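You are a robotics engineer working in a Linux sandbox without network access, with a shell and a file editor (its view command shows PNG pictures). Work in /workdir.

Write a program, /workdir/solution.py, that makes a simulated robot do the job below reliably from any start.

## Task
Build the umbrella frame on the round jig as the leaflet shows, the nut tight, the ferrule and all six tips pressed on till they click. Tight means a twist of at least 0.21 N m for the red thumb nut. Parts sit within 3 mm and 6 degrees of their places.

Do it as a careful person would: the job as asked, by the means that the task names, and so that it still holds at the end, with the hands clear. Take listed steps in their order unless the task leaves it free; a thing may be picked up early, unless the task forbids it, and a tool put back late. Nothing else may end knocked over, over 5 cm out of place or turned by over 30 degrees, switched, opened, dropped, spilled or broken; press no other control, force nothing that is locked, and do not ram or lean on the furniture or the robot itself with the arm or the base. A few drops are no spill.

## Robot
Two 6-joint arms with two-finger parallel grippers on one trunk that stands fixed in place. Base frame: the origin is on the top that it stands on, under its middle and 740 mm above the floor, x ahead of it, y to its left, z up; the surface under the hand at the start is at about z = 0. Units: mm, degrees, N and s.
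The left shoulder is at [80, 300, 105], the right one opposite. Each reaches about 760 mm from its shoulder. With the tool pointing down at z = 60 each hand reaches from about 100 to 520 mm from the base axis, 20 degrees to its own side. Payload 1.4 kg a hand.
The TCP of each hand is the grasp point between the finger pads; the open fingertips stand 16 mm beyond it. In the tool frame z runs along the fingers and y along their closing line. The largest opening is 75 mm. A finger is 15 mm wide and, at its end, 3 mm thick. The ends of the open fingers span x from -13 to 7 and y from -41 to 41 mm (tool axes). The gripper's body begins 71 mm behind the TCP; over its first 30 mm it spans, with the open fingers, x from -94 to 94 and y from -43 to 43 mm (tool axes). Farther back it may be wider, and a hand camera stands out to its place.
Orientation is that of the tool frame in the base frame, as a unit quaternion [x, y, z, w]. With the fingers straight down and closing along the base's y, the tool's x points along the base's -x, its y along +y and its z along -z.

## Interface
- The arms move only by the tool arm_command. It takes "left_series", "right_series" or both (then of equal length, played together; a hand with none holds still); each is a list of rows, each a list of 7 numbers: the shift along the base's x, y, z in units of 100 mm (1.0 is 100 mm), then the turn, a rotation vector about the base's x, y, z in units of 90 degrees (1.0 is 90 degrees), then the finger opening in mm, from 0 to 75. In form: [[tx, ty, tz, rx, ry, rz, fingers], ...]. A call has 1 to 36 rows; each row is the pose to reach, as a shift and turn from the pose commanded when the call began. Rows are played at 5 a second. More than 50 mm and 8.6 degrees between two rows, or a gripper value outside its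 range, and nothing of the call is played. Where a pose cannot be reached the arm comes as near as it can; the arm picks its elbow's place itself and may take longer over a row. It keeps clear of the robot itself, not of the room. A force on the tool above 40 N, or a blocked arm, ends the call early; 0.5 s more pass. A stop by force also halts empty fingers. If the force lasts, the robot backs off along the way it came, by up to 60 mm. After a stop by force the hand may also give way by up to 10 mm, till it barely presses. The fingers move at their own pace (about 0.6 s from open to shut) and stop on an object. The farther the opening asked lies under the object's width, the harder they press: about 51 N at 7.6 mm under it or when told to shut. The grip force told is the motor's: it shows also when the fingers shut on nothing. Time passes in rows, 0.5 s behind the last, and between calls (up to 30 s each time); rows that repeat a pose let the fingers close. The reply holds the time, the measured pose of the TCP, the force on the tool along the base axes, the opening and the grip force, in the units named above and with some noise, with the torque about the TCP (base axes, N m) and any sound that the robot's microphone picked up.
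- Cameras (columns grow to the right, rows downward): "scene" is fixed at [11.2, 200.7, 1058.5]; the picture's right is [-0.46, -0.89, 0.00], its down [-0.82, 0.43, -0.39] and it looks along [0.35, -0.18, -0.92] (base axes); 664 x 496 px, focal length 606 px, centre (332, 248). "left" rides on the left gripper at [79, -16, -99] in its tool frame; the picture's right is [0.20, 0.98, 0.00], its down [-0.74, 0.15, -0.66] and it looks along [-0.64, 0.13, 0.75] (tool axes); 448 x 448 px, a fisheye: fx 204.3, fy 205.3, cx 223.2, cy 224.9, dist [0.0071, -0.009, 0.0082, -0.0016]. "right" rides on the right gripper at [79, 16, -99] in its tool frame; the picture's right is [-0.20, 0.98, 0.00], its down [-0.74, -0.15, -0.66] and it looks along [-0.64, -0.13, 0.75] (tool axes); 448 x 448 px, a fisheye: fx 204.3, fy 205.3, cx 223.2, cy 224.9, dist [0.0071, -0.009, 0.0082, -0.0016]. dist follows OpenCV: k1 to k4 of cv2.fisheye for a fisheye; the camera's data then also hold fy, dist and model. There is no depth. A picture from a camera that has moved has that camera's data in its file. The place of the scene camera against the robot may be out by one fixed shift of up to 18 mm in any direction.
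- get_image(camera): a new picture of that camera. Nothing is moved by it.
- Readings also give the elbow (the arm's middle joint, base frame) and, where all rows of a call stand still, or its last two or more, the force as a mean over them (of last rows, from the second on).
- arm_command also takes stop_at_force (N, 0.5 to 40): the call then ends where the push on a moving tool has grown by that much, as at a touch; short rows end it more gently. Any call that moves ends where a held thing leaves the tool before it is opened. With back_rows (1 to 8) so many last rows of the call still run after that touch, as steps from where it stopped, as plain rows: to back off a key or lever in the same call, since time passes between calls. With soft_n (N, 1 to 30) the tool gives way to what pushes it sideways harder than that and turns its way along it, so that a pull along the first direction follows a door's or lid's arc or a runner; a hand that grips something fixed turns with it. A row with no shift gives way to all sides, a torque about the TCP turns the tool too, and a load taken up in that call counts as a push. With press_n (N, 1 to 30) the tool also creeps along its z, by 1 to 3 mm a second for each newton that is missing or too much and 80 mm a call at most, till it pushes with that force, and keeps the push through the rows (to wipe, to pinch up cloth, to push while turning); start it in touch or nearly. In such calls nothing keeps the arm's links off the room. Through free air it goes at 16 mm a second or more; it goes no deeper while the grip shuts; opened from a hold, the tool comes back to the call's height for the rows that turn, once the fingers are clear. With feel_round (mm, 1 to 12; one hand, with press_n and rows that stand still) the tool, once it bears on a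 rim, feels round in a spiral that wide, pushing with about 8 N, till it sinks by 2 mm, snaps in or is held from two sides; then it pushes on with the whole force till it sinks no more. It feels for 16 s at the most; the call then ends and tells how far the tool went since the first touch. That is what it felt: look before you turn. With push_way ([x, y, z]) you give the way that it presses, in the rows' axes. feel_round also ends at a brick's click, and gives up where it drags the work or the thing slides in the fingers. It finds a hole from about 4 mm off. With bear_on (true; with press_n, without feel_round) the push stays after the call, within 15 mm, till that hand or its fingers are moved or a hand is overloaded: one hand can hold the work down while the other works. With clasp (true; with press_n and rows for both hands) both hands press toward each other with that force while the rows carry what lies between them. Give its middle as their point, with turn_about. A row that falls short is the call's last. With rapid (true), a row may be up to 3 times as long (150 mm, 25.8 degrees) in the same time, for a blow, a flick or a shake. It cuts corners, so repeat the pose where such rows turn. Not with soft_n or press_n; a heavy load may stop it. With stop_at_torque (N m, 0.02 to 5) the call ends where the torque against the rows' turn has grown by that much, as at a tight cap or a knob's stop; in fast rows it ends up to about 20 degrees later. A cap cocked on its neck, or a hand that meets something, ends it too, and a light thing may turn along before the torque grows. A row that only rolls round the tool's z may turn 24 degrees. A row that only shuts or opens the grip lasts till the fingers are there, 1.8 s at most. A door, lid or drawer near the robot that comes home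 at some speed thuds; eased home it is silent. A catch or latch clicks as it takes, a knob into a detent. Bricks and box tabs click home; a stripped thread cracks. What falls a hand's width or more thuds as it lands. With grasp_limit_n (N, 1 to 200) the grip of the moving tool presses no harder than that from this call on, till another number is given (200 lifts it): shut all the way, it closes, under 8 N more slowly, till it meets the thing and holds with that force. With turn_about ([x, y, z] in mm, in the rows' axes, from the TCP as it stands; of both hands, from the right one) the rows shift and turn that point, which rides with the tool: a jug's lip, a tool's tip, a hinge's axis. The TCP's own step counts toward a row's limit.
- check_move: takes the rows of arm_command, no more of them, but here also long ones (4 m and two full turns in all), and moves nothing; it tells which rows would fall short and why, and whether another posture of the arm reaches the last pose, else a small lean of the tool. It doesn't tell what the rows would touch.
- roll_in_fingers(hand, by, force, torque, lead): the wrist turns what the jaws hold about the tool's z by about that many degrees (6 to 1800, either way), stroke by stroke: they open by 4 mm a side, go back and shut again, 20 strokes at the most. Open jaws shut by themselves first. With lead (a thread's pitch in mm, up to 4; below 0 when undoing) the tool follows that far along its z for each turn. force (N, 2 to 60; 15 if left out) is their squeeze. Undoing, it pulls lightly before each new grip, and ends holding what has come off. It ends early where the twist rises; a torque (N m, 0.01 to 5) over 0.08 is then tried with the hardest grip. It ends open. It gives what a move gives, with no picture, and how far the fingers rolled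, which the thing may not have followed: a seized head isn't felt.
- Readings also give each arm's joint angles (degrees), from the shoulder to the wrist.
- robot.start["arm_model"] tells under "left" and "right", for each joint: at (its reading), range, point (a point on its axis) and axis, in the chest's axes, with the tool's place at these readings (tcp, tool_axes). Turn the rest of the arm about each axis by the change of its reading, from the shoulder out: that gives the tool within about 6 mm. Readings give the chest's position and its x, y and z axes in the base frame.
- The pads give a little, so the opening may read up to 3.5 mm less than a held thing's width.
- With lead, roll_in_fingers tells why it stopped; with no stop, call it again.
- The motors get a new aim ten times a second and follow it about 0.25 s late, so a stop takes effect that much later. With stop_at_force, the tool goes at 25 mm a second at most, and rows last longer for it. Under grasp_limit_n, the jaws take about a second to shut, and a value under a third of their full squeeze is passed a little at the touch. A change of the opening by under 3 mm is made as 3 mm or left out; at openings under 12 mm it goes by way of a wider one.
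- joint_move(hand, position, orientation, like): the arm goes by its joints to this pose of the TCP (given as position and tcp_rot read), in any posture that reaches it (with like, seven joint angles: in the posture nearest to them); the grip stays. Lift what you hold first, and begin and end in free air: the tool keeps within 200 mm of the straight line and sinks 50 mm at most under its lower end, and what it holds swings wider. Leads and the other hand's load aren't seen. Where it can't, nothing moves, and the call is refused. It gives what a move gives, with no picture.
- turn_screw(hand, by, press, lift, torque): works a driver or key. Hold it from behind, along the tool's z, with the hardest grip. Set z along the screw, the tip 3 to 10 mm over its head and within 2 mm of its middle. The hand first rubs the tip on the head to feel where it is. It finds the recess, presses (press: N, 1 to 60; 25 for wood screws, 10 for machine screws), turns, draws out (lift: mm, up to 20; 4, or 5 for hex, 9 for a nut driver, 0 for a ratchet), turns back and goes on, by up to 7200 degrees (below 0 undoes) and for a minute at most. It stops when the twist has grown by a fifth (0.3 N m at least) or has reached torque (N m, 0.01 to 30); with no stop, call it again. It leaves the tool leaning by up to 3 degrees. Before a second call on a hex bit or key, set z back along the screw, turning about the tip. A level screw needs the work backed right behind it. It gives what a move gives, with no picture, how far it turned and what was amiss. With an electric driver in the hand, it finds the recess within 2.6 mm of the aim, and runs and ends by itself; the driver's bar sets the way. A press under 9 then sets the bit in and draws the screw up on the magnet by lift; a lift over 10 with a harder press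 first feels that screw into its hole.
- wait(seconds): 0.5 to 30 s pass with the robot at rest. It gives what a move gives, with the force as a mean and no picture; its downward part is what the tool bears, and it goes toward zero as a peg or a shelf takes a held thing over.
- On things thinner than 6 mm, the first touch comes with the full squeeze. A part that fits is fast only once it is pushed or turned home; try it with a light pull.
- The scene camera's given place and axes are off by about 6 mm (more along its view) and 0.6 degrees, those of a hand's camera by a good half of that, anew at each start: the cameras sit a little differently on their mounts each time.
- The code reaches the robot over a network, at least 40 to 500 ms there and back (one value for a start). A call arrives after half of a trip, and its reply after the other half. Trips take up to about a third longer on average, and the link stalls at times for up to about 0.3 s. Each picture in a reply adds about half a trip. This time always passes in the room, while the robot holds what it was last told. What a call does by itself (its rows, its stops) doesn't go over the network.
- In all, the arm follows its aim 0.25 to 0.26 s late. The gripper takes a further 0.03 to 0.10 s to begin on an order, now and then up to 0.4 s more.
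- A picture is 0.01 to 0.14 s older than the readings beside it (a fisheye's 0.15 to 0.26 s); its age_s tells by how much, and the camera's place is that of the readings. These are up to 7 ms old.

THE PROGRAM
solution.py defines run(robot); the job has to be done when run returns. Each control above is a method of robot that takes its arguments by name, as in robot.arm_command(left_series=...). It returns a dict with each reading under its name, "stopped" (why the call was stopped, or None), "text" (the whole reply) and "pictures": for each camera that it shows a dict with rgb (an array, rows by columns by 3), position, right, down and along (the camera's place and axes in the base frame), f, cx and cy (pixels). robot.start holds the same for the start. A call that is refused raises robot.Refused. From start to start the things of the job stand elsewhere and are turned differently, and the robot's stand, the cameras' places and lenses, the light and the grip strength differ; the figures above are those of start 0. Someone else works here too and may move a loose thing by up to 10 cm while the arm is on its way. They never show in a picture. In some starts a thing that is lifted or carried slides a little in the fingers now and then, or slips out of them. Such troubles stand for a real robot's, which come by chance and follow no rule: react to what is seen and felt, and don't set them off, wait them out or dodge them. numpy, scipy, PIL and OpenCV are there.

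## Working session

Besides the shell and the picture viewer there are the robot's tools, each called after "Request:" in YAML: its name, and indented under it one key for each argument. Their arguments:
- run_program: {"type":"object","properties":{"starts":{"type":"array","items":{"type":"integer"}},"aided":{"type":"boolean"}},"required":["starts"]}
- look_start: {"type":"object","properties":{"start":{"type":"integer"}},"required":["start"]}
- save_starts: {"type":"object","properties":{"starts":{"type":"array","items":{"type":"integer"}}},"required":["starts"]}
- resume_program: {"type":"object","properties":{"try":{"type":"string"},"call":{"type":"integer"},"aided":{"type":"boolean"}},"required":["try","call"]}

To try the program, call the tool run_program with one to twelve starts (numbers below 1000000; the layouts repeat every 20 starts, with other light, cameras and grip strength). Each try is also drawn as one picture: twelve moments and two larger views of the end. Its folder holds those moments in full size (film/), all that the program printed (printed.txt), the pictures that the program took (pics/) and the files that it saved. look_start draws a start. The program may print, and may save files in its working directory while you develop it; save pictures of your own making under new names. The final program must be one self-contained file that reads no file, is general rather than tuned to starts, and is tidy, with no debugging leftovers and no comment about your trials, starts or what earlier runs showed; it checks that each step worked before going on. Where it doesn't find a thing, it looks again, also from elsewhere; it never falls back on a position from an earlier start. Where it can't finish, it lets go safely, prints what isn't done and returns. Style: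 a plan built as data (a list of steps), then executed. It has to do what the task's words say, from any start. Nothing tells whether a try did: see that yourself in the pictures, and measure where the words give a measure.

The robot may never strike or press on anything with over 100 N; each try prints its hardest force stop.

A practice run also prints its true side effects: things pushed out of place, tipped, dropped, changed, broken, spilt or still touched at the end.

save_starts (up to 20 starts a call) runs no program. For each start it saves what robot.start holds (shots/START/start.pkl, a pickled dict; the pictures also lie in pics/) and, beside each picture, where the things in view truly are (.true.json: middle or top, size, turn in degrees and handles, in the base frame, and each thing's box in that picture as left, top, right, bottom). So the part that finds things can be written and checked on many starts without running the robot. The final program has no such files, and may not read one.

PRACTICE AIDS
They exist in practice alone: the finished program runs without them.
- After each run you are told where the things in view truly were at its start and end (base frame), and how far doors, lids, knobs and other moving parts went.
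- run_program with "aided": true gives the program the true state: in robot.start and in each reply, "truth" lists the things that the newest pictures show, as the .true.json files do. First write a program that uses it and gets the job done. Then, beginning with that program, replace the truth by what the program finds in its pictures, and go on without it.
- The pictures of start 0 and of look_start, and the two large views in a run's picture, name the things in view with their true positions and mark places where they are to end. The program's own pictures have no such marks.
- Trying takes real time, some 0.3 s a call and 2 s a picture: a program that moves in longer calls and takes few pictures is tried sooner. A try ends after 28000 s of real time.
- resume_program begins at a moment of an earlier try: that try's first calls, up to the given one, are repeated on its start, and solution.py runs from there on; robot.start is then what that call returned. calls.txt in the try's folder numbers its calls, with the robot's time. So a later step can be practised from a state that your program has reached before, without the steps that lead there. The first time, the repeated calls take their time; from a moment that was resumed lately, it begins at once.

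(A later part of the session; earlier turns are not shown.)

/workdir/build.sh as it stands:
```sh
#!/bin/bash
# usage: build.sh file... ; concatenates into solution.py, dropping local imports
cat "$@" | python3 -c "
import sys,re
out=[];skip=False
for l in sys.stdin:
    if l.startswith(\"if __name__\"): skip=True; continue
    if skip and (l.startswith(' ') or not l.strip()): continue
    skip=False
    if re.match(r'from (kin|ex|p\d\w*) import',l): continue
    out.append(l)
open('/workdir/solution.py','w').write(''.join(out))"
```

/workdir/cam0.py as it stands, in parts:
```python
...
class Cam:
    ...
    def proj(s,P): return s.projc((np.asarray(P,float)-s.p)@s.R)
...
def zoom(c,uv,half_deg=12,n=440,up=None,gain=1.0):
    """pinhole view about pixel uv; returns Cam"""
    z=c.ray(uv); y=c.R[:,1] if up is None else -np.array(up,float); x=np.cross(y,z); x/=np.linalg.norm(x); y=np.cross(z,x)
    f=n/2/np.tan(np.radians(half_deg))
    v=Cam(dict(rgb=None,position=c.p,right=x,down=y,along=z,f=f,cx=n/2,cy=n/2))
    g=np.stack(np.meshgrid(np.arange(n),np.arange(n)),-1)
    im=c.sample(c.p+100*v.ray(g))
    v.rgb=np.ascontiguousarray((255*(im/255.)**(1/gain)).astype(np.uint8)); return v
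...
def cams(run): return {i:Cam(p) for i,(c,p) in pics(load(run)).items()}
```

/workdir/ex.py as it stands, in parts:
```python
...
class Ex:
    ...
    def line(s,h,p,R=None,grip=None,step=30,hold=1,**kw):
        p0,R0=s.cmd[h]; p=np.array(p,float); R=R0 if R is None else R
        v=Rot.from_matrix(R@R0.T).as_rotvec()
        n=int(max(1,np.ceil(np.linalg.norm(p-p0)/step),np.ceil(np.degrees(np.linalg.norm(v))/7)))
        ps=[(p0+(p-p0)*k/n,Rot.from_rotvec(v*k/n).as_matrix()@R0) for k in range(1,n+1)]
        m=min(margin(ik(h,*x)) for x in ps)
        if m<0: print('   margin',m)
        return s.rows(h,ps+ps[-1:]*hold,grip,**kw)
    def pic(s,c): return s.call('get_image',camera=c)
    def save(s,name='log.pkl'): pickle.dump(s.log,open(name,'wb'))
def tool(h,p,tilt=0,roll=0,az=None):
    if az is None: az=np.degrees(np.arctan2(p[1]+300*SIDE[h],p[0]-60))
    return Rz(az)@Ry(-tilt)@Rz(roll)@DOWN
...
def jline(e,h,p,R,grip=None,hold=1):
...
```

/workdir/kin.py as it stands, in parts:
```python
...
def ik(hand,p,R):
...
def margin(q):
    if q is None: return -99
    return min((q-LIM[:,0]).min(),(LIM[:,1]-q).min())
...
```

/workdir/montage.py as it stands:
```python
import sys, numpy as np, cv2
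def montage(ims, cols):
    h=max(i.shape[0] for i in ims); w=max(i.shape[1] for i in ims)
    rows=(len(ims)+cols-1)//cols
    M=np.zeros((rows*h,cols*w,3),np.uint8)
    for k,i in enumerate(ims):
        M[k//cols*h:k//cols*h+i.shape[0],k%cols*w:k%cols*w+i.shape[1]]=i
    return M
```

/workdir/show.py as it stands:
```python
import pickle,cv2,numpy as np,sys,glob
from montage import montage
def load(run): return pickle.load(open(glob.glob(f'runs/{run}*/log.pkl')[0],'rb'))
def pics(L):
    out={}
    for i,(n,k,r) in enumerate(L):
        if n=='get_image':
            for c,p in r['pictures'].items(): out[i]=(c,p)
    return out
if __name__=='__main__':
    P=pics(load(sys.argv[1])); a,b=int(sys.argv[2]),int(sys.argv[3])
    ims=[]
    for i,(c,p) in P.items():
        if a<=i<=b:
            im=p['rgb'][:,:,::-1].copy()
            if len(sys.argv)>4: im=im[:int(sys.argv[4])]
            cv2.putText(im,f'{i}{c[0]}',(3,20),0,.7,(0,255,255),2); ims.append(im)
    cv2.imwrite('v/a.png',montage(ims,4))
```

View /workdir/v/a.png

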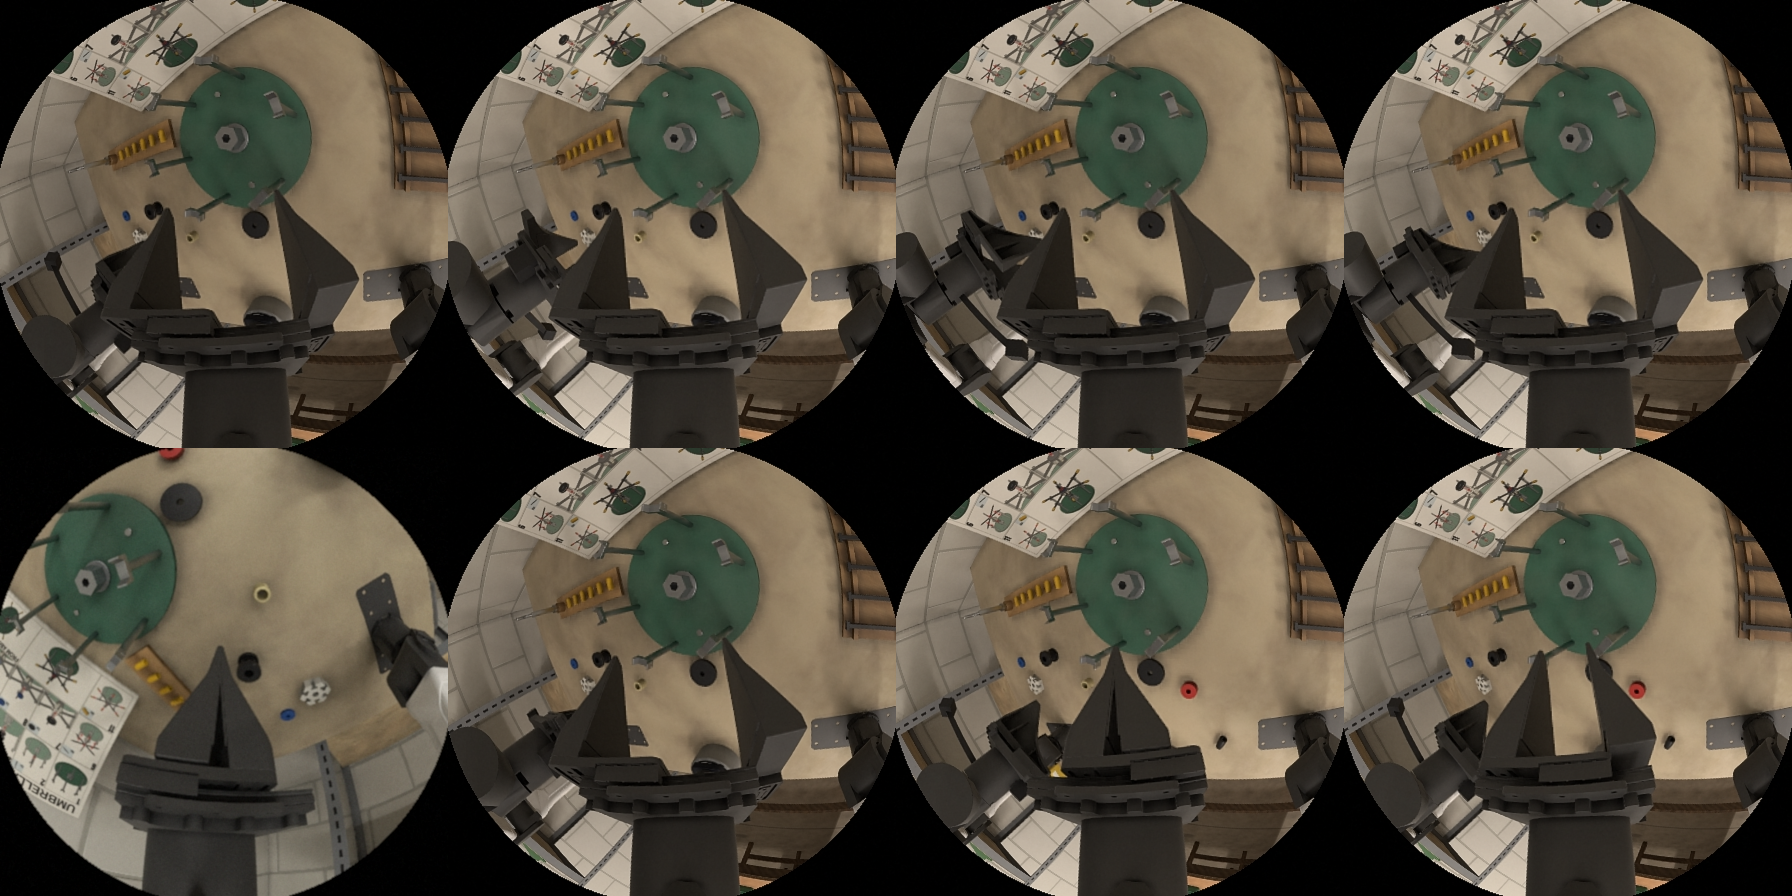

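```bash
cd /workdir; cat > t1.py <<'E'
def run(robot):
    e=Ex(robot)
    def go(h,p,tilt=0,roll=0,az=None,pic=True,grip=None):
        p=np.array(p,float); R=tool(h,p,tilt,roll,az)
        if margin(ik(h,p,R))<0: print('SKIP',h,p,ik(h,p,R)); return
        jline(e,h,p,R,grip)
        if pic: e.pic(h)
    L,R='left','right'
    go(L,[330,290,175],8,pic=False)
    go(R,[330,-290,175],8,pic=False)
    go(R,[170,-160,150],0,0,0,False)
    go(R,[130,-170,25],0,0,0)
    go(R,[150,-170,25],10,0,0)
    go(R,[110,-140,25],0,0,45)
    go(R,[100,-150,25],0,0,80)
    go(R,[175,-120,25],0,0,20)
    go(R,[165,-130,150],0,0,20,False)
    go(L,[280,207,100],0,0,0,False)
    go(L,[260,207,20],0,0,0)
    go(L,[260,207,60],20,0,0)
    go(L,[340,207,60],0,0,0)
    go(L,[260,207,150],0,0,0,False)
    go(R,[240,-50,220],40,0,85,False)
    for roll in (-100,-50,0,35,80):
        go(L,[240,90,150],2,roll,None,False); e.pic(R)
    go(L,[240,90,150],2,80,None,False,0); e.line(L,e.cmd[L][0],hold=4); e.pic(R)
    go(L,[240,90,150],2,35,None,False,0); e.pic(R)
    go(L,[240,90,150],2,-45,None,False,0); e.pic(R)
    go(L,[240,90,150],2,-100,None,False,0); e.pic(R)
    go(L,[330,290,175],8,pic=False)
    go(R,[300,-150,170],8,pic=False)
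    go(R,[330,-75,150],30,0)
    go(R,[310,-90,140],45,0)
    go(R,[400,-50,150],30,0,20)
    go(R,[370,0,150],30,0,60)
    e.save()
E
./build.sh kin.py ex.py t1.py
```

```text
(no output)
```

Request:
run_program:
  starts: [19]

```text
start 19: the program ran to its end; ended at 58 s after 52 calls; force stops 0; side effects: none; picture: runs/007_start19/film.png
truly, at the start (base frame, mm): umbrella shaft middle [465.0, 302.0, 81.0], turned -100.0 degrees; black runner middle [292.0, 207.0, 16.0], turned 19.0 degrees; cream spacer middle [210.0, 124.0, 10.0], turned -68.0 degrees; white crown middle [231.0, 335.0, 8.0], turned 16.0 degrees; black rib middle [232.0, -333.0, 20.0], turned 78.0 degrees; black rib middle [268.0, -344.0, 20.0], turned 78.0 degrees; black rib middle [305.0, -354.0, 20.0], turned 78.0 degrees; black rib middle [343.0, -356.0, 20.0], turned 78.0 degrees; black rib middle [380.0, -367.0, 20.0], turned 78.0 degrees; black rib middle [417.0, -377.0, 20.0], turned 78.0 degrees; black cover middle [210.0, -28.0, 4.0], turned -3.0 degrees; blue washer middle [306.0, 370.0, 4.0], turned -37.0 degrees; yellow tip middle [459.0, 257.0, 16.0], turned -100.0 degrees; yellow tip middle [453.0, 225.0, 16.0], turned -100.0 degrees; yellow tip middle [448.0, 192.0, 16.0], turned -100.0 degrees; yellow tip middle [442.0, 160.0, 16.0], turned -100.0 degrees
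truly, at the end (base frame, mm): umbrella shaft middle [465.0, 302.0, 81.0], turned -100.0 degrees; black runner middle [292.0, 207.0, 16.0], turned 19.0 degrees; cream spacer middle [210.0, 124.0, 10.0], turned -68.0 degrees; white crown middle [231.0, 335.0, 8.0], turned 16.0 degrees; black rib middle [268.0, -344.0, 20.0], turned 78.0 degrees; black rib middle [305.0, -354.0, 20.0], turned 78.0 degrees; black rib middle [343.0, -356.0, 20.0], turned 78.0 degrees; black rib middle [380.0, -367.0, 20.0], turned 78.0 degrees; black rib middle [417.0, -377.0, 20.0], turned 78.0 degrees; black cover middle [210.0, -28.0, 4.0], turned -3.0 degrees; blue washer middle [306.0, 370.0, 4.0], turned -37.0 degrees; yellow tip middle [459.0, 257.0, 16.0], turned -100.0 degrees; yellow tip middle [453.0, 225.0, 16.0], turned -100.0 degrees; yellow tip middle [448.0, 192.0, 16.0], turned -100.0 degrees; yellow tip middle [442.0, 160.0, 16.0], turned -100.0 degrees; yellow tip middle [436.0, 127.0, 16.0], turned -100.0 degrees
```

```bash
cd /workdir; python3 -c "
from cam0 import *
C=cams('007'); K=list(C); print(K)
ims=[zoom(C[i],C[i].proj([240,100,215]),33,480,(0,0,1),1.8).rgb for i in K[8:17]]
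ims+= [zoom(C[i],(225,130),40,480,None,1.4).rgb for i in [K[0],K[2],K[5]]]
save(ims,4)
"
```

```text
[5, 7, 9, 11, 13, 17, 19, 21, 25, 27, 29, 31, 33, 36, 38, 40, 42, 46, 48, 50, 52]
```

View /workdir/v/a.png

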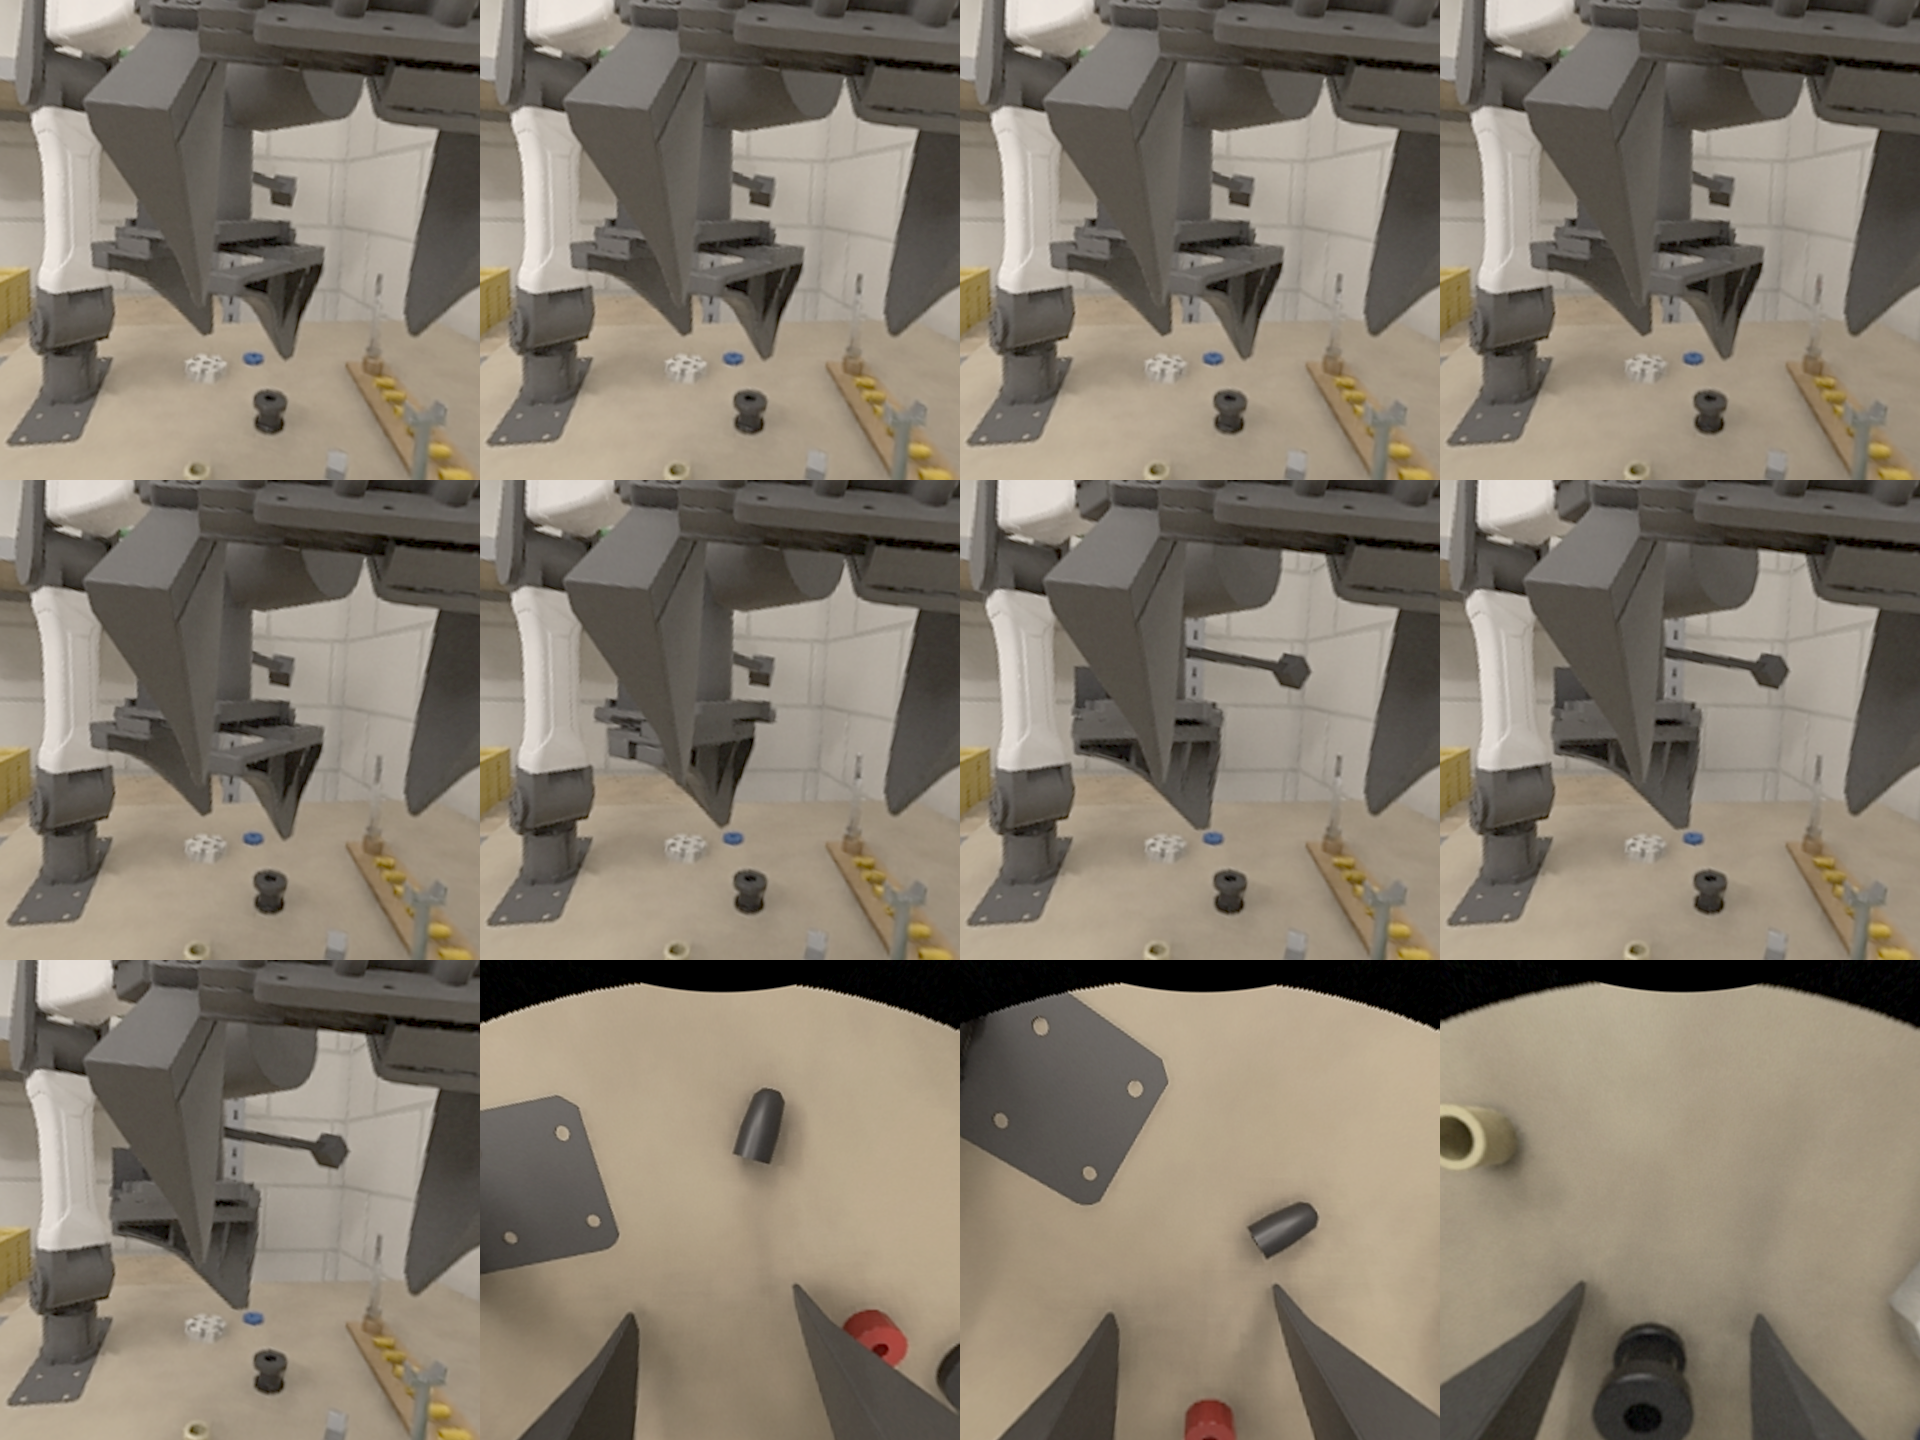

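```bash
cd /workdir; python3 -c "
from cam0 import *
L=load('007')
std={'clock','left_position','left_tcp_rot','left_ft_force','left_moment','left_grip_width','left_grasp_force','left_joint angles','left_elbow','chest position','chest axes','stopped','text','pictures'}
std|={k.replace('left','right') for k in std}
for i in [22,23,24,26,34,37]:
    n,k,r=L[i]; print(i,n,{a:b for a,b in r.items() if a not in std}, r['left_position'],r['left_joint angles'])
L=load('006')
for i in [13,15]:
    n,k,r=L[i]; print(i,n,{a:b for a,b in r.items() if a not in std}, r['right_joint angles'])
"
```

```text
22 arm_command {"left joints allow a turn about the tool's z of": [150.0, -100.0]} [260.5, 207.9, 146.2] [20.6, -2.0, 0.0, 101.8, 80.5, 90.0, 20.6]
23 arm_command {"right joints allow a turn about the tool's z of": [150.0, -90.0]} [260.7, 207.7, 146.2] [20.6, -2.0, 0.0, 101.8, 80.4, 90.0, 20.6]
24 arm_command {'left hand out of reach, approached as far as the arm can': 'row 18 (row 18: the arm would meet the other arm; short by 5.0 mm and 3.0 degrees)', "left joints allow a turn about the tool's z of": [30.0, 0.0]} [245.0, 106.1, 147.9] [55.7, -1.8, 0.0, 101.1, 79.0, 90.1, -82.2]
26 arm_command {'left hand out of reach, approached as far as the arm can': 'row 1 (row 1: the arm would meet the other arm; short by 2.0 mm and 6.0 degrees)', "left joints allow a turn about the tool's z of": [30.0, 0.0]} [245.1, 106.4, 147.8] [55.7, -1.8, 0.0, 101.1, 78.9, 90.1, -81.7]
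34 arm_command {'left_mean force': [-0.42, 1.22, -0.82], 'right_mean force': [-0.55, -0.09, -0.81], "left joints allow a turn about the tool's z of": [30.0, 0.0]} [245.1, 106.2, 147.6] [55.7, -1.6, 0.0, 101.0, 78.9, 90.1, -81.1]
37 arm_command {'left hand out of reach, approached as far as the arm can': 'row 6 (row 6: joint 6 at its end (1 is at the shoulder); short by 3.0 mm and 8.0 degrees)', "left joints allow a turn about the tool's z of": [0.0, -30.0]} [243.1, 103.1, 147.3] [55.6, -7.3, 0.0, 106.6, 78.9, 90.3, -117.8]
13 arm_command {"right joints allow a turn about the tool's z of": [220.0, -20.0]} [50.7, 19.2, 0.0, 82.5, 68.7, 91.2, -93.1]
15 arm_command {'right hand out of reach, approached as far as the arm can': 'row 4 (row 4: joint 6 at its end (1 is at the shoulder); short by 4.0 mm and 5.0 degrees)', "right joints allow a turn about the tool's z of": [240.0, 0.0]} [48.6, 15.4, 0.0, 88.0, 67.4, 91.1, -117.4]
```

```bash
cd /workdir; python3 -c "
from cam0 import *
C=cams('006'); D=cams('007'); E=cams('004')
ims=[zoom(C[21],(268,170),11,380,None,1.3).rgb,zoom(C[8],(203,82),11,380,None,1.3).rgb,zoom(C[21],(103,128),11,380,None,1.5).rgb,zoom(C[12],(172,25),10,380,None,1.5).rgb,zoom(C[8],(210,205),9,380,(0,0,1),1.5).rgb]
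ims+=[zoom(D[i],D[i].proj([355,-52,60]),33,380,(0,0,1),1.5).rgb for i in [46,48,50,52]]
ims+=[zoom(E[29],(175,40),12,380,None,1.5).rgb]
save(ims,5)
"
```

```text
(no output)
```

View /workdir/v/a.png

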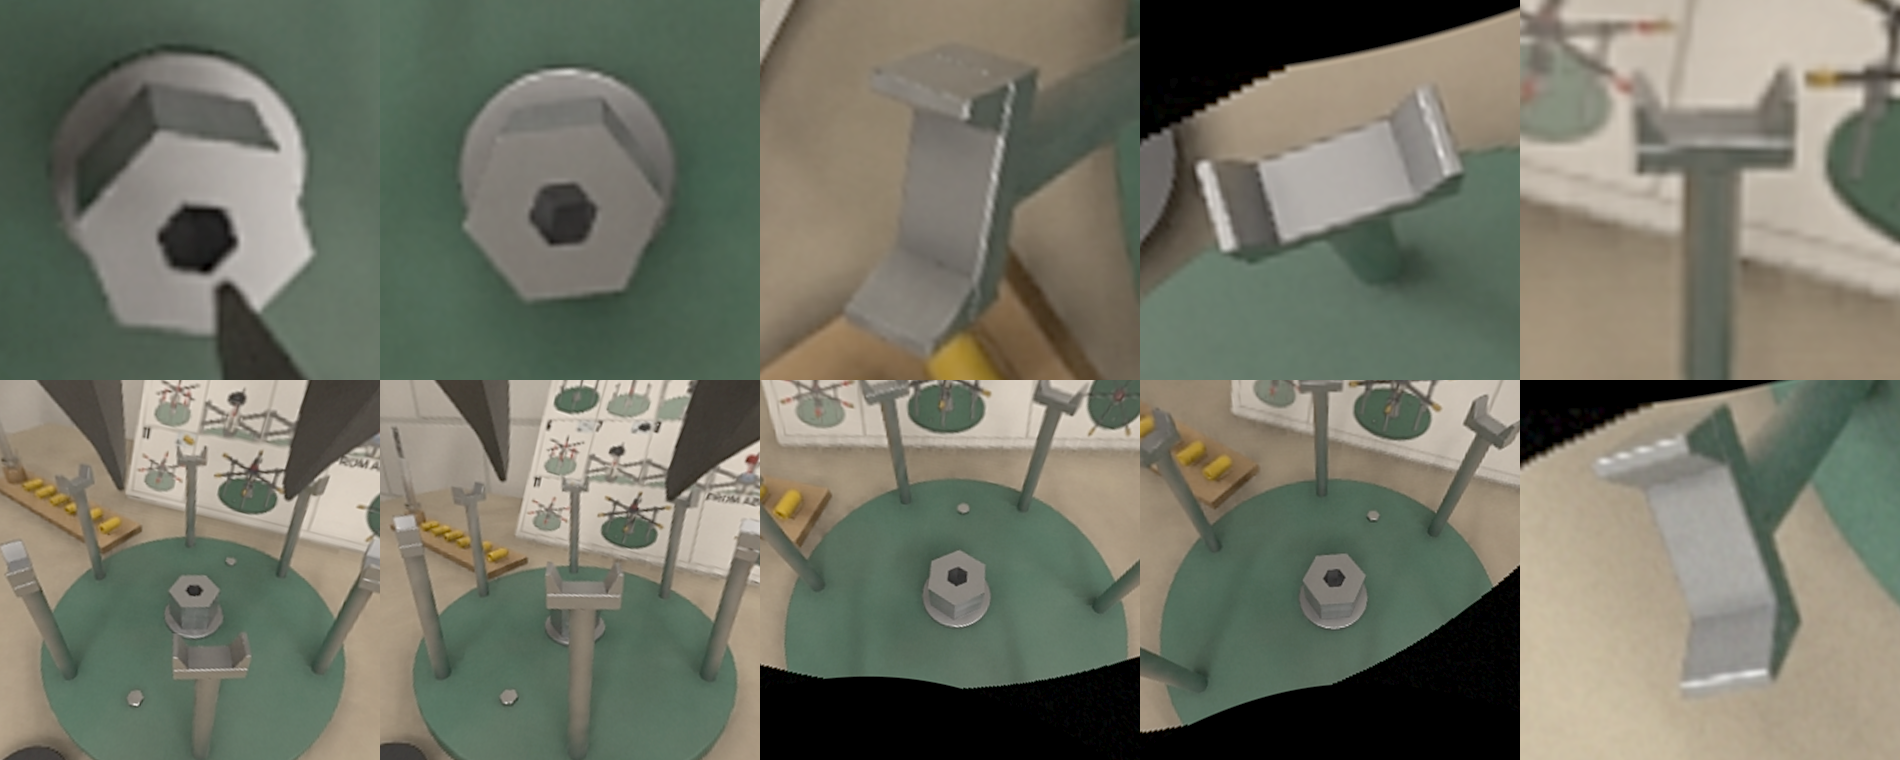

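```bash
cd /workdir
cat > p1_geo.py <<'E'
import numpy as np
import cv2
from scipy.optimize import least_squares
from scipy.spatial import ConvexHull
from scipy.spatial.transform import Rotation

X, Y, Z = np.eye(3)


# ---------------------------------------------------------------- poses

def unit(v):
    v = np.asarray(v, float)
    return v / np.maximum(np.linalg.norm(v, axis=-1, keepdims=True), 1e-12)


def wrap(angle, period=360.0):
    return (angle + period / 2) % period - period / 2


def heading(v):
    return np.degrees(np.arctan2(v[1], v[0]))


def angle_between(a, b):
    return np.degrees(np.arccos(np.clip(unit(a) @ unit(b), -1, 1)))


def pose(position=(0, 0, 0), rotation=None):
    T = np.eye(4)
    T[:3, 3] = position
    if rotation is not None:
        T[:3, :3] = rotation
    return T


def shift(x=0.0, y=0.0, z=0.0):
    return pose((x, y, z))


def turn(vector):
    """The turn by a rotation vector in degrees."""
    return pose(rotation=cv2.Rodrigues(np.radians(np.asarray(vector, float)))[0])


def turn_vector(T):
    return Rotation.from_matrix(T[:3, :3]).as_rotvec(degrees=True)


def nudge(x):
    """A small motion: three shifts in mm, three turns in degrees."""
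    T = turn(x[3:6])
    T[:3, 3] = x[:3]
    return T


def inverse(T):
    return pose(-T[:3, :3].T @ T[:3, 3], T[:3, :3].T)


def place(T, points):
    return np.asarray(points, float) @ T[:3, :3].T + T[:3, 3]


# ---------------------------------------------------------------- pictures

class Picture:
    """A picture with its lens; `given` is the camera pose that came with it."""

    def __init__(self, data):
        self.rgb = np.asarray(data["rgb"])
        u, _, v = np.linalg.svd(np.array([data["right"], data["down"], data["along"]], float).T)
        self.given = pose(data["position"], u @ v)
        self.pose = self.given
        self.focal = np.array([data["f"], data.get("fy", data["f"])], float)
        self.centre = np.array([data["cx"], data["cy"]], float)
        self.dist = data.get("dist")
        self.tone = self.rgb.astype(np.float32)

    def _bend(self, angle):
        a, k = angle * angle, self.dist
        return 1 + a * (k[0] + a * (k[1] + a * (k[2] + a * k[3])))

    def pixels(self, points):
        """Pixels of points in the camera's frame."""
        if self.dist is None:
            return points[..., :2] / np.maximum(points[..., 2:], 1e-3) * self.focal + self.centre
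        r = np.hypot(points[..., 0], points[..., 1]) + 1e-9
        angle = np.arctan2(r, points[..., 2])
        return points[..., :2] * (angle * self._bend(angle) / r)[..., None] * self.focal + self.centre

    def rays(self, pixels):
        """Unit rays of pixels in the camera's frame."""
        m = (np.asarray(pixels, float) - self.centre) / self.focal
        if self.dist is None:
            return unit(np.concatenate([m, np.ones_like(m[..., :1])], -1))
        r = np.linalg.norm(m, axis=-1) + 1e-9
        angle = r
        for _ in range(3):
            angle = r / self._bend(angle)
        return np.concatenate([m * (np.sin(angle) / r)[..., None], np.cos(angle)[..., None]], -1)

    def project(self, points):
        return self.pixels(place(inverse(self.pose), points))

    def on_plane(self, pixels, height):
        rays = self.rays(pixels) @ self.pose[:3, :3].T
        return self.pose[:3, 3] + rays * (height - self.pose[2, 3]) / np.minimum(rays[..., 2:], -1e-3)

    def inside(self, pixels, border=3.0):
        rows, columns = self.rgb.shape[:2]
        ok = ((pixels[..., 0] > border) & (pixels[..., 0] < columns - 1 - border)
              & (pixels[..., 1] > border) & (pixels[..., 1] < rows - 1 - border))
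        if self.dist is not None:
            ok &= np.linalg.norm(pixels - self.centre, axis=-1) < columns / 2 - border
        return ok

    def read(self, pixels, layer=None, how=cv2.INTER_LINEAR):
        pixels = np.asarray(pixels, np.float32)
        return cv2.remap(self.tone if layer is None else layer, pixels[..., 0], pixels[..., 1], how,
                         borderMode=cv2.BORDER_REPLICATE)


# ---------------------------------------------------------------- shapes

def polygon(sides, across, z, phase=0.0):
    """Corners of a regular polygon, `across` wide over its flats; a flat faces `phase`."""
    a = np.radians(phase + (np.arange(sides) + 0.5) * 360 / sides)
    r = across / 2 / np.cos(np.pi / sides)
    return np.c_[r * np.cos(a), r * np.sin(a), np.full(sides, float(z))]


def corners(xs, ys, zs):
    return np.array([(x, y, z) for x in xs for y in ys for z in zs], float)


def hull_planes(points):
    planes = ConvexHull(points).equations
    return planes[np.unique(planes.round(4), axis=0, return_index=True)[1]]


class Shape:
    """A rigid thing as a camera sees it: samples of its sharp edges, round sides that make an
    outline, and convex solids that hide what lies behind them."""

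    def __init__(self):
        self.edges = np.zeros((0, 4, 3))
        self.tags = np.zeros(0, "U12")
        self.sides = []
        self.solids = []

    def _add(self, tag, point, tangent, normal_a, normal_b):
        rows = np.stack(np.broadcast_arrays(point, tangent, normal_a, normal_b), 1)
        self.edges = np.concatenate([self.edges, rows])
        self.tags = np.concatenate([self.tags, np.full(len(rows), tag)])
        return self

    def line(self, tag, a, b, normal_a, normal_b, count):
        a, b = np.asarray(a, float), np.asarray(b, float)
        along = ((np.arange(count) + 1) / (count + 1))[:, None]
        return self._add(tag, a + (b - a) * along, unit(b - a), unit(normal_a), unit(normal_b))

    def outline(self, tag, points, up, count, hole=False):
        """The edges of a flat face whose corners run anticlockwise about its normal `up`."""
        for a, b in zip(points, np.roll(points, -1, 0)):
            self.line(tag, a, b, up, up if hole else np.cross(b - a, up), count)
        return self

    def ring(self, tag, radius, z, face, count, hole=False):
        """A circular edge between a face that looks up (1) or down (-1) and a round side."""
        a = np.arange(count) * 2 * np.pi / count
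        out = np.c_[np.cos(a), np.sin(a), 0 * a]
        return self._add(tag, radius * out + z * Z, np.cross(Z, out), face * Z, face * Z if hole else out)

    def side(self, tag, r0, z0, r1, z1, count):
        self.sides.append((tag, np.eye(4), r0, z0, r1, z1, count))
        return self

    def solid(self, points):
        points = np.asarray(points, float)
        middle = (points.max(0) + points.min(0)) / 2
        self.solids.append((hull_planes(points), middle, np.linalg.norm(points - middle, axis=1).max()))
        return self

    def round_solid(self, r0, z0, r1, z1, sides=16):
        shrink = 2 * np.cos(np.pi / sides)
        return self.solid(np.r_[polygon(sides, r0 * shrink, z0), polygon(sides, r1 * shrink, z1)])

    def cylinder(self, tag, radius, z0, z1, count, ends=(-1, 1)):
        for face in ends:
            self.ring(tag, radius, z1 if face > 0 else z0, face, count)
        self.side(tag, radius, z0, radius, z1, max(1, int((z1 - z0) / 3)))
        return self.round_solid(radius, z0, radius, z1, 16 if radius < 40 else 48)

    def prism(self, tag, base, height, count, upright=2, ends=(-1, 1)):
        top = base + height * Z
        if 1 in ends:
            self.outline(tag, top, Z, count)
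        if -1 in ends:
            self.outline(tag, base[::-1], -Z, count)
        for before, here, after in zip(np.roll(base, 1, 0), base, np.roll(base, -1, 0)):
            self.line(tag, here, here + height * Z, np.cross(here - before, Z), np.cross(after - here, Z), upright)
        return self.solid(np.r_[base, top])

    def join(self, other, T=np.eye(4)):
        R = T[:3, :3]
        edges = other.edges @ R.T
        edges[:, 0] += T[:3, 3]
        self.edges = np.concatenate([self.edges, edges])
        self.tags = np.concatenate([self.tags, other.tags])
        self.sides += [(tag, T @ frame, *rest) for tag, frame, *rest in other.sides]
        for planes, middle, radius in other.solids:
            normals = planes[:, :3] @ R.T
            self.solids.append((np.c_[normals, planes[:, 3] - normals @ T[:3, 3]], place(T, middle), radius))
        return self

    def samples(self, eye):
        """Edge points, their tangents, outward normals (zero on creases), tags and whether they
        face an eye that is given in the shape's frame."""
        point, tangent, a, b = self.edges.transpose(1, 0, 2)
        view = unit(eye - point)
        fa, fb = (a * view).sum(1), (b * view).sum(1)
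        outward = np.where((np.minimum(fa, fb) < 0.02)[:, None], a + b, 0.0)
        out = [(point, tangent, outward, self.tags, np.maximum(fa, fb) > 0.1)]
        for tag, frame, r0, z0, r1, z1, count in self.sides:
            e = place(inverse(frame), eye)
            slope, far = (r1 - r0) / (z1 - z0), np.hypot(e[0], e[1]) + 1e-9
            cosine = (r0 + slope * (e[2] - z0)) / far
            s = np.tile((np.arange(count) + 0.5) / count, 2)
            a = np.arctan2(e[1], e[0]) + np.repeat([-1, 1], count) * np.arccos(np.clip(cosine, -1, 1))
            radial = np.c_[np.cos(a), np.sin(a), 0 * a]
            points = radial * (r0 + (r1 - r0) * s)[:, None] + np.outer(z0 + (z1 - z0) * s, Z)
            R = frame[:3, :3].T
            out.append((place(frame, points), unit(radial * slope + Z) @ R, radial @ R,
                        np.full(2 * count, tag), np.full(2 * count, abs(cosine) < 0.9)))
        return [np.concatenate(column) for column in zip(*out)]

    def hides(self, eye, points, grow=-0.25):
        """Which points lie behind one of the solids, all in the shape's frame."""
        hidden = np.zeros(len(points), bool)
        reach = np.linalg.norm(points - eye, axis=1)
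        rays = (points - eye) / reach[:, None]
        for planes, middle, radius in self.solids:
            along = rays @ (middle - eye)
            near = np.flatnonzero((((middle - eye) ** 2).sum() - along ** 2 < (radius + 2 * abs(grow)) ** 2)
                                  & (along - radius < reach) & ~hidden)
            if len(near):
                start = planes[:, :3] @ eye + planes[:, 3] - grow
                rate = rays[near] @ planes[:, :3].T
                crossing = -start / np.where(abs(rate) < 1e-9, 1e-9, rate)
                enter = np.where(rate < 0, crossing, 0).max(1)
                leave = np.where(rate >= 0, crossing, np.inf).min(1)
                hidden[near] = enter < np.minimum(leave, reach[near] - 0.3)
        return hidden
E
cat > dev.py <<'E'
from p1_geo import *
from show import load,pics
from montage import montage
import pickle
np.set_printoptions(precision=2,suppress=True,linewidth=170)
def P_(run): return {i:Picture(p) for i,(c,p) in pics(load(run)).items()}
def save(ims,cols,name='v/a.png'): cv2.imwrite(name,montage([np.ascontiguousarray(i[:,:,::-1]) for i in ims],cols))
def crop(pic,box=None,k=2,gain=1.3):
    if box is None: box=(0,0,pic.rgb.shape[1],330)
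    x0,y0,x1,y1=[int(v) for v in box]
    M=np.array([[k,0,-x0*k],[0,k,-y0*k]],float)
    im=cv2.warpAffine(pic.rgb,M,(int((x1-x0)*k),int((y1-y0)*k)),flags=cv2.INTER_CUBIC)
    im=np.ascontiguousarray((255*(im/255.)**(1/gain)).astype(np.uint8))
    def dots(uv,col=(255,0,0),r=1):
        for u,v in np.atleast_2d(uv):
            if abs(u)<5000 and abs(v)<5000: cv2.circle(im,(int(round((u-x0)*k*16)),int(round((v-y0)*k*16))),int(r*16),col,-1,cv2.LINE_AA,4)
    return im,dots
def visible(pic,shape,T):
    """T: shape in camera"""
    eye=inverse(T)[:3,3]; p,t,o,tag,ok=shape.samples(eye); ok=ok&~shape.hides(eye,p)
    return pic.pixels(place(T,p[ok]))
E
cat > jig0.py <<'E'
from dev import *
G0=dict(R=115,zt=10,rp=100,pr=5,boss=36,zb=45,fl=24,zf=13,hole=11,fw=14,fd=6,z0=100,z1=105,z2=115,fi=9,fi2=12,bolt=75)
def jig_shape(g):
    s=Shape().cylinder('disc',g['R'],0,g['zt'],180,ends=(1,))
    s.ring('discfoot',g['R'],0,-1,120)
    s.cylinder('flange',g['fl'],g['zt'],g['zf'],36,ends=(1,))
    s.prism('boss',polygon(6,g['boss'],g['zf']),g['zb']-g['zf'],6,6,ends=(1,))
    s.outline('hole',polygon(6,g['hole'],g['zb']),Z,2,hole=True)
    post=Shape().side('post',g['pr'],g['zt']+4,g['pr'],g['z0'],16).round_solid(g['pr'],g['zt'],g['pr'],g['z0'])
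    w,d=g['fw'],g['fd']
    prof=np.array([(-w,g['z0']),(w,g['z0']),(w,g['z2']),(g['fi2'],g['z2']),(g['fi'],g['z1']),(-g['fi'],g['z1']),(-g['fi2'],g['z2']),(-w,g['z2'])])
    for sx in (1,-1):
        pts=np.c_[np.full(8,sx*d),prof][::sx]
        for a,b in zip(pts,np.roll(pts,-1,0)):
            n=[0,2,5][int(abs(a[2]-b[2])>1)+2*int(abs(a[1]-b[1])>12)] if True else 0
            if n: post.line('fork',a,b,sx*X,np.cross(b-a,sx*X),n)
    for sy in (1,-1):
        post.line('fork',(-d,sy*w,g['z2']),(d,sy*w,g['z2']),Z,sy*Y,3)
        post.line('fork',(-d,sy*w,g['z0']),(d,sy*w,g['z0']),-Z,sy*Y,3)
        post.line('forkin',(-d,sy*g['fi'],g['z1']),(d,sy*g['fi'],g['z1']),Z,Z,3)
        post.solid([(x,sy*y,z) for x in (-d,d) for y,z in [(w,g['z1']),(w,g['z2']),(g['fi2'],g['z2']),(g['fi'],g['z1'])]])
    post.solid(corners((-d,d),(-w,w),(g['z0'],g['z1'])))
    for k in range(6): s.join(post,turn(Z*60*k)@shift(g['rp']))
    return s
if __name__=='__main__':
    C=P_('006'); S=jig_shape(G0); ims=[]
    for i in (6,10,12,16):
        c=C[i]; im,dots=crop(c,k=2); dots(visible(c,S,inverse(c.pose)@shift(355,-52)@turn(Z*(30+10)))); ims.append(im)
    save(ims,2)
E
sed -i 's/n=\[0,2,5\].*/n=5 if abs(a[1]-b[1])>12 else 2 if abs(a[2]-b[2])>1 else 0/' jig0.py; python3 jig0.py
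```

```text
(no output)
```

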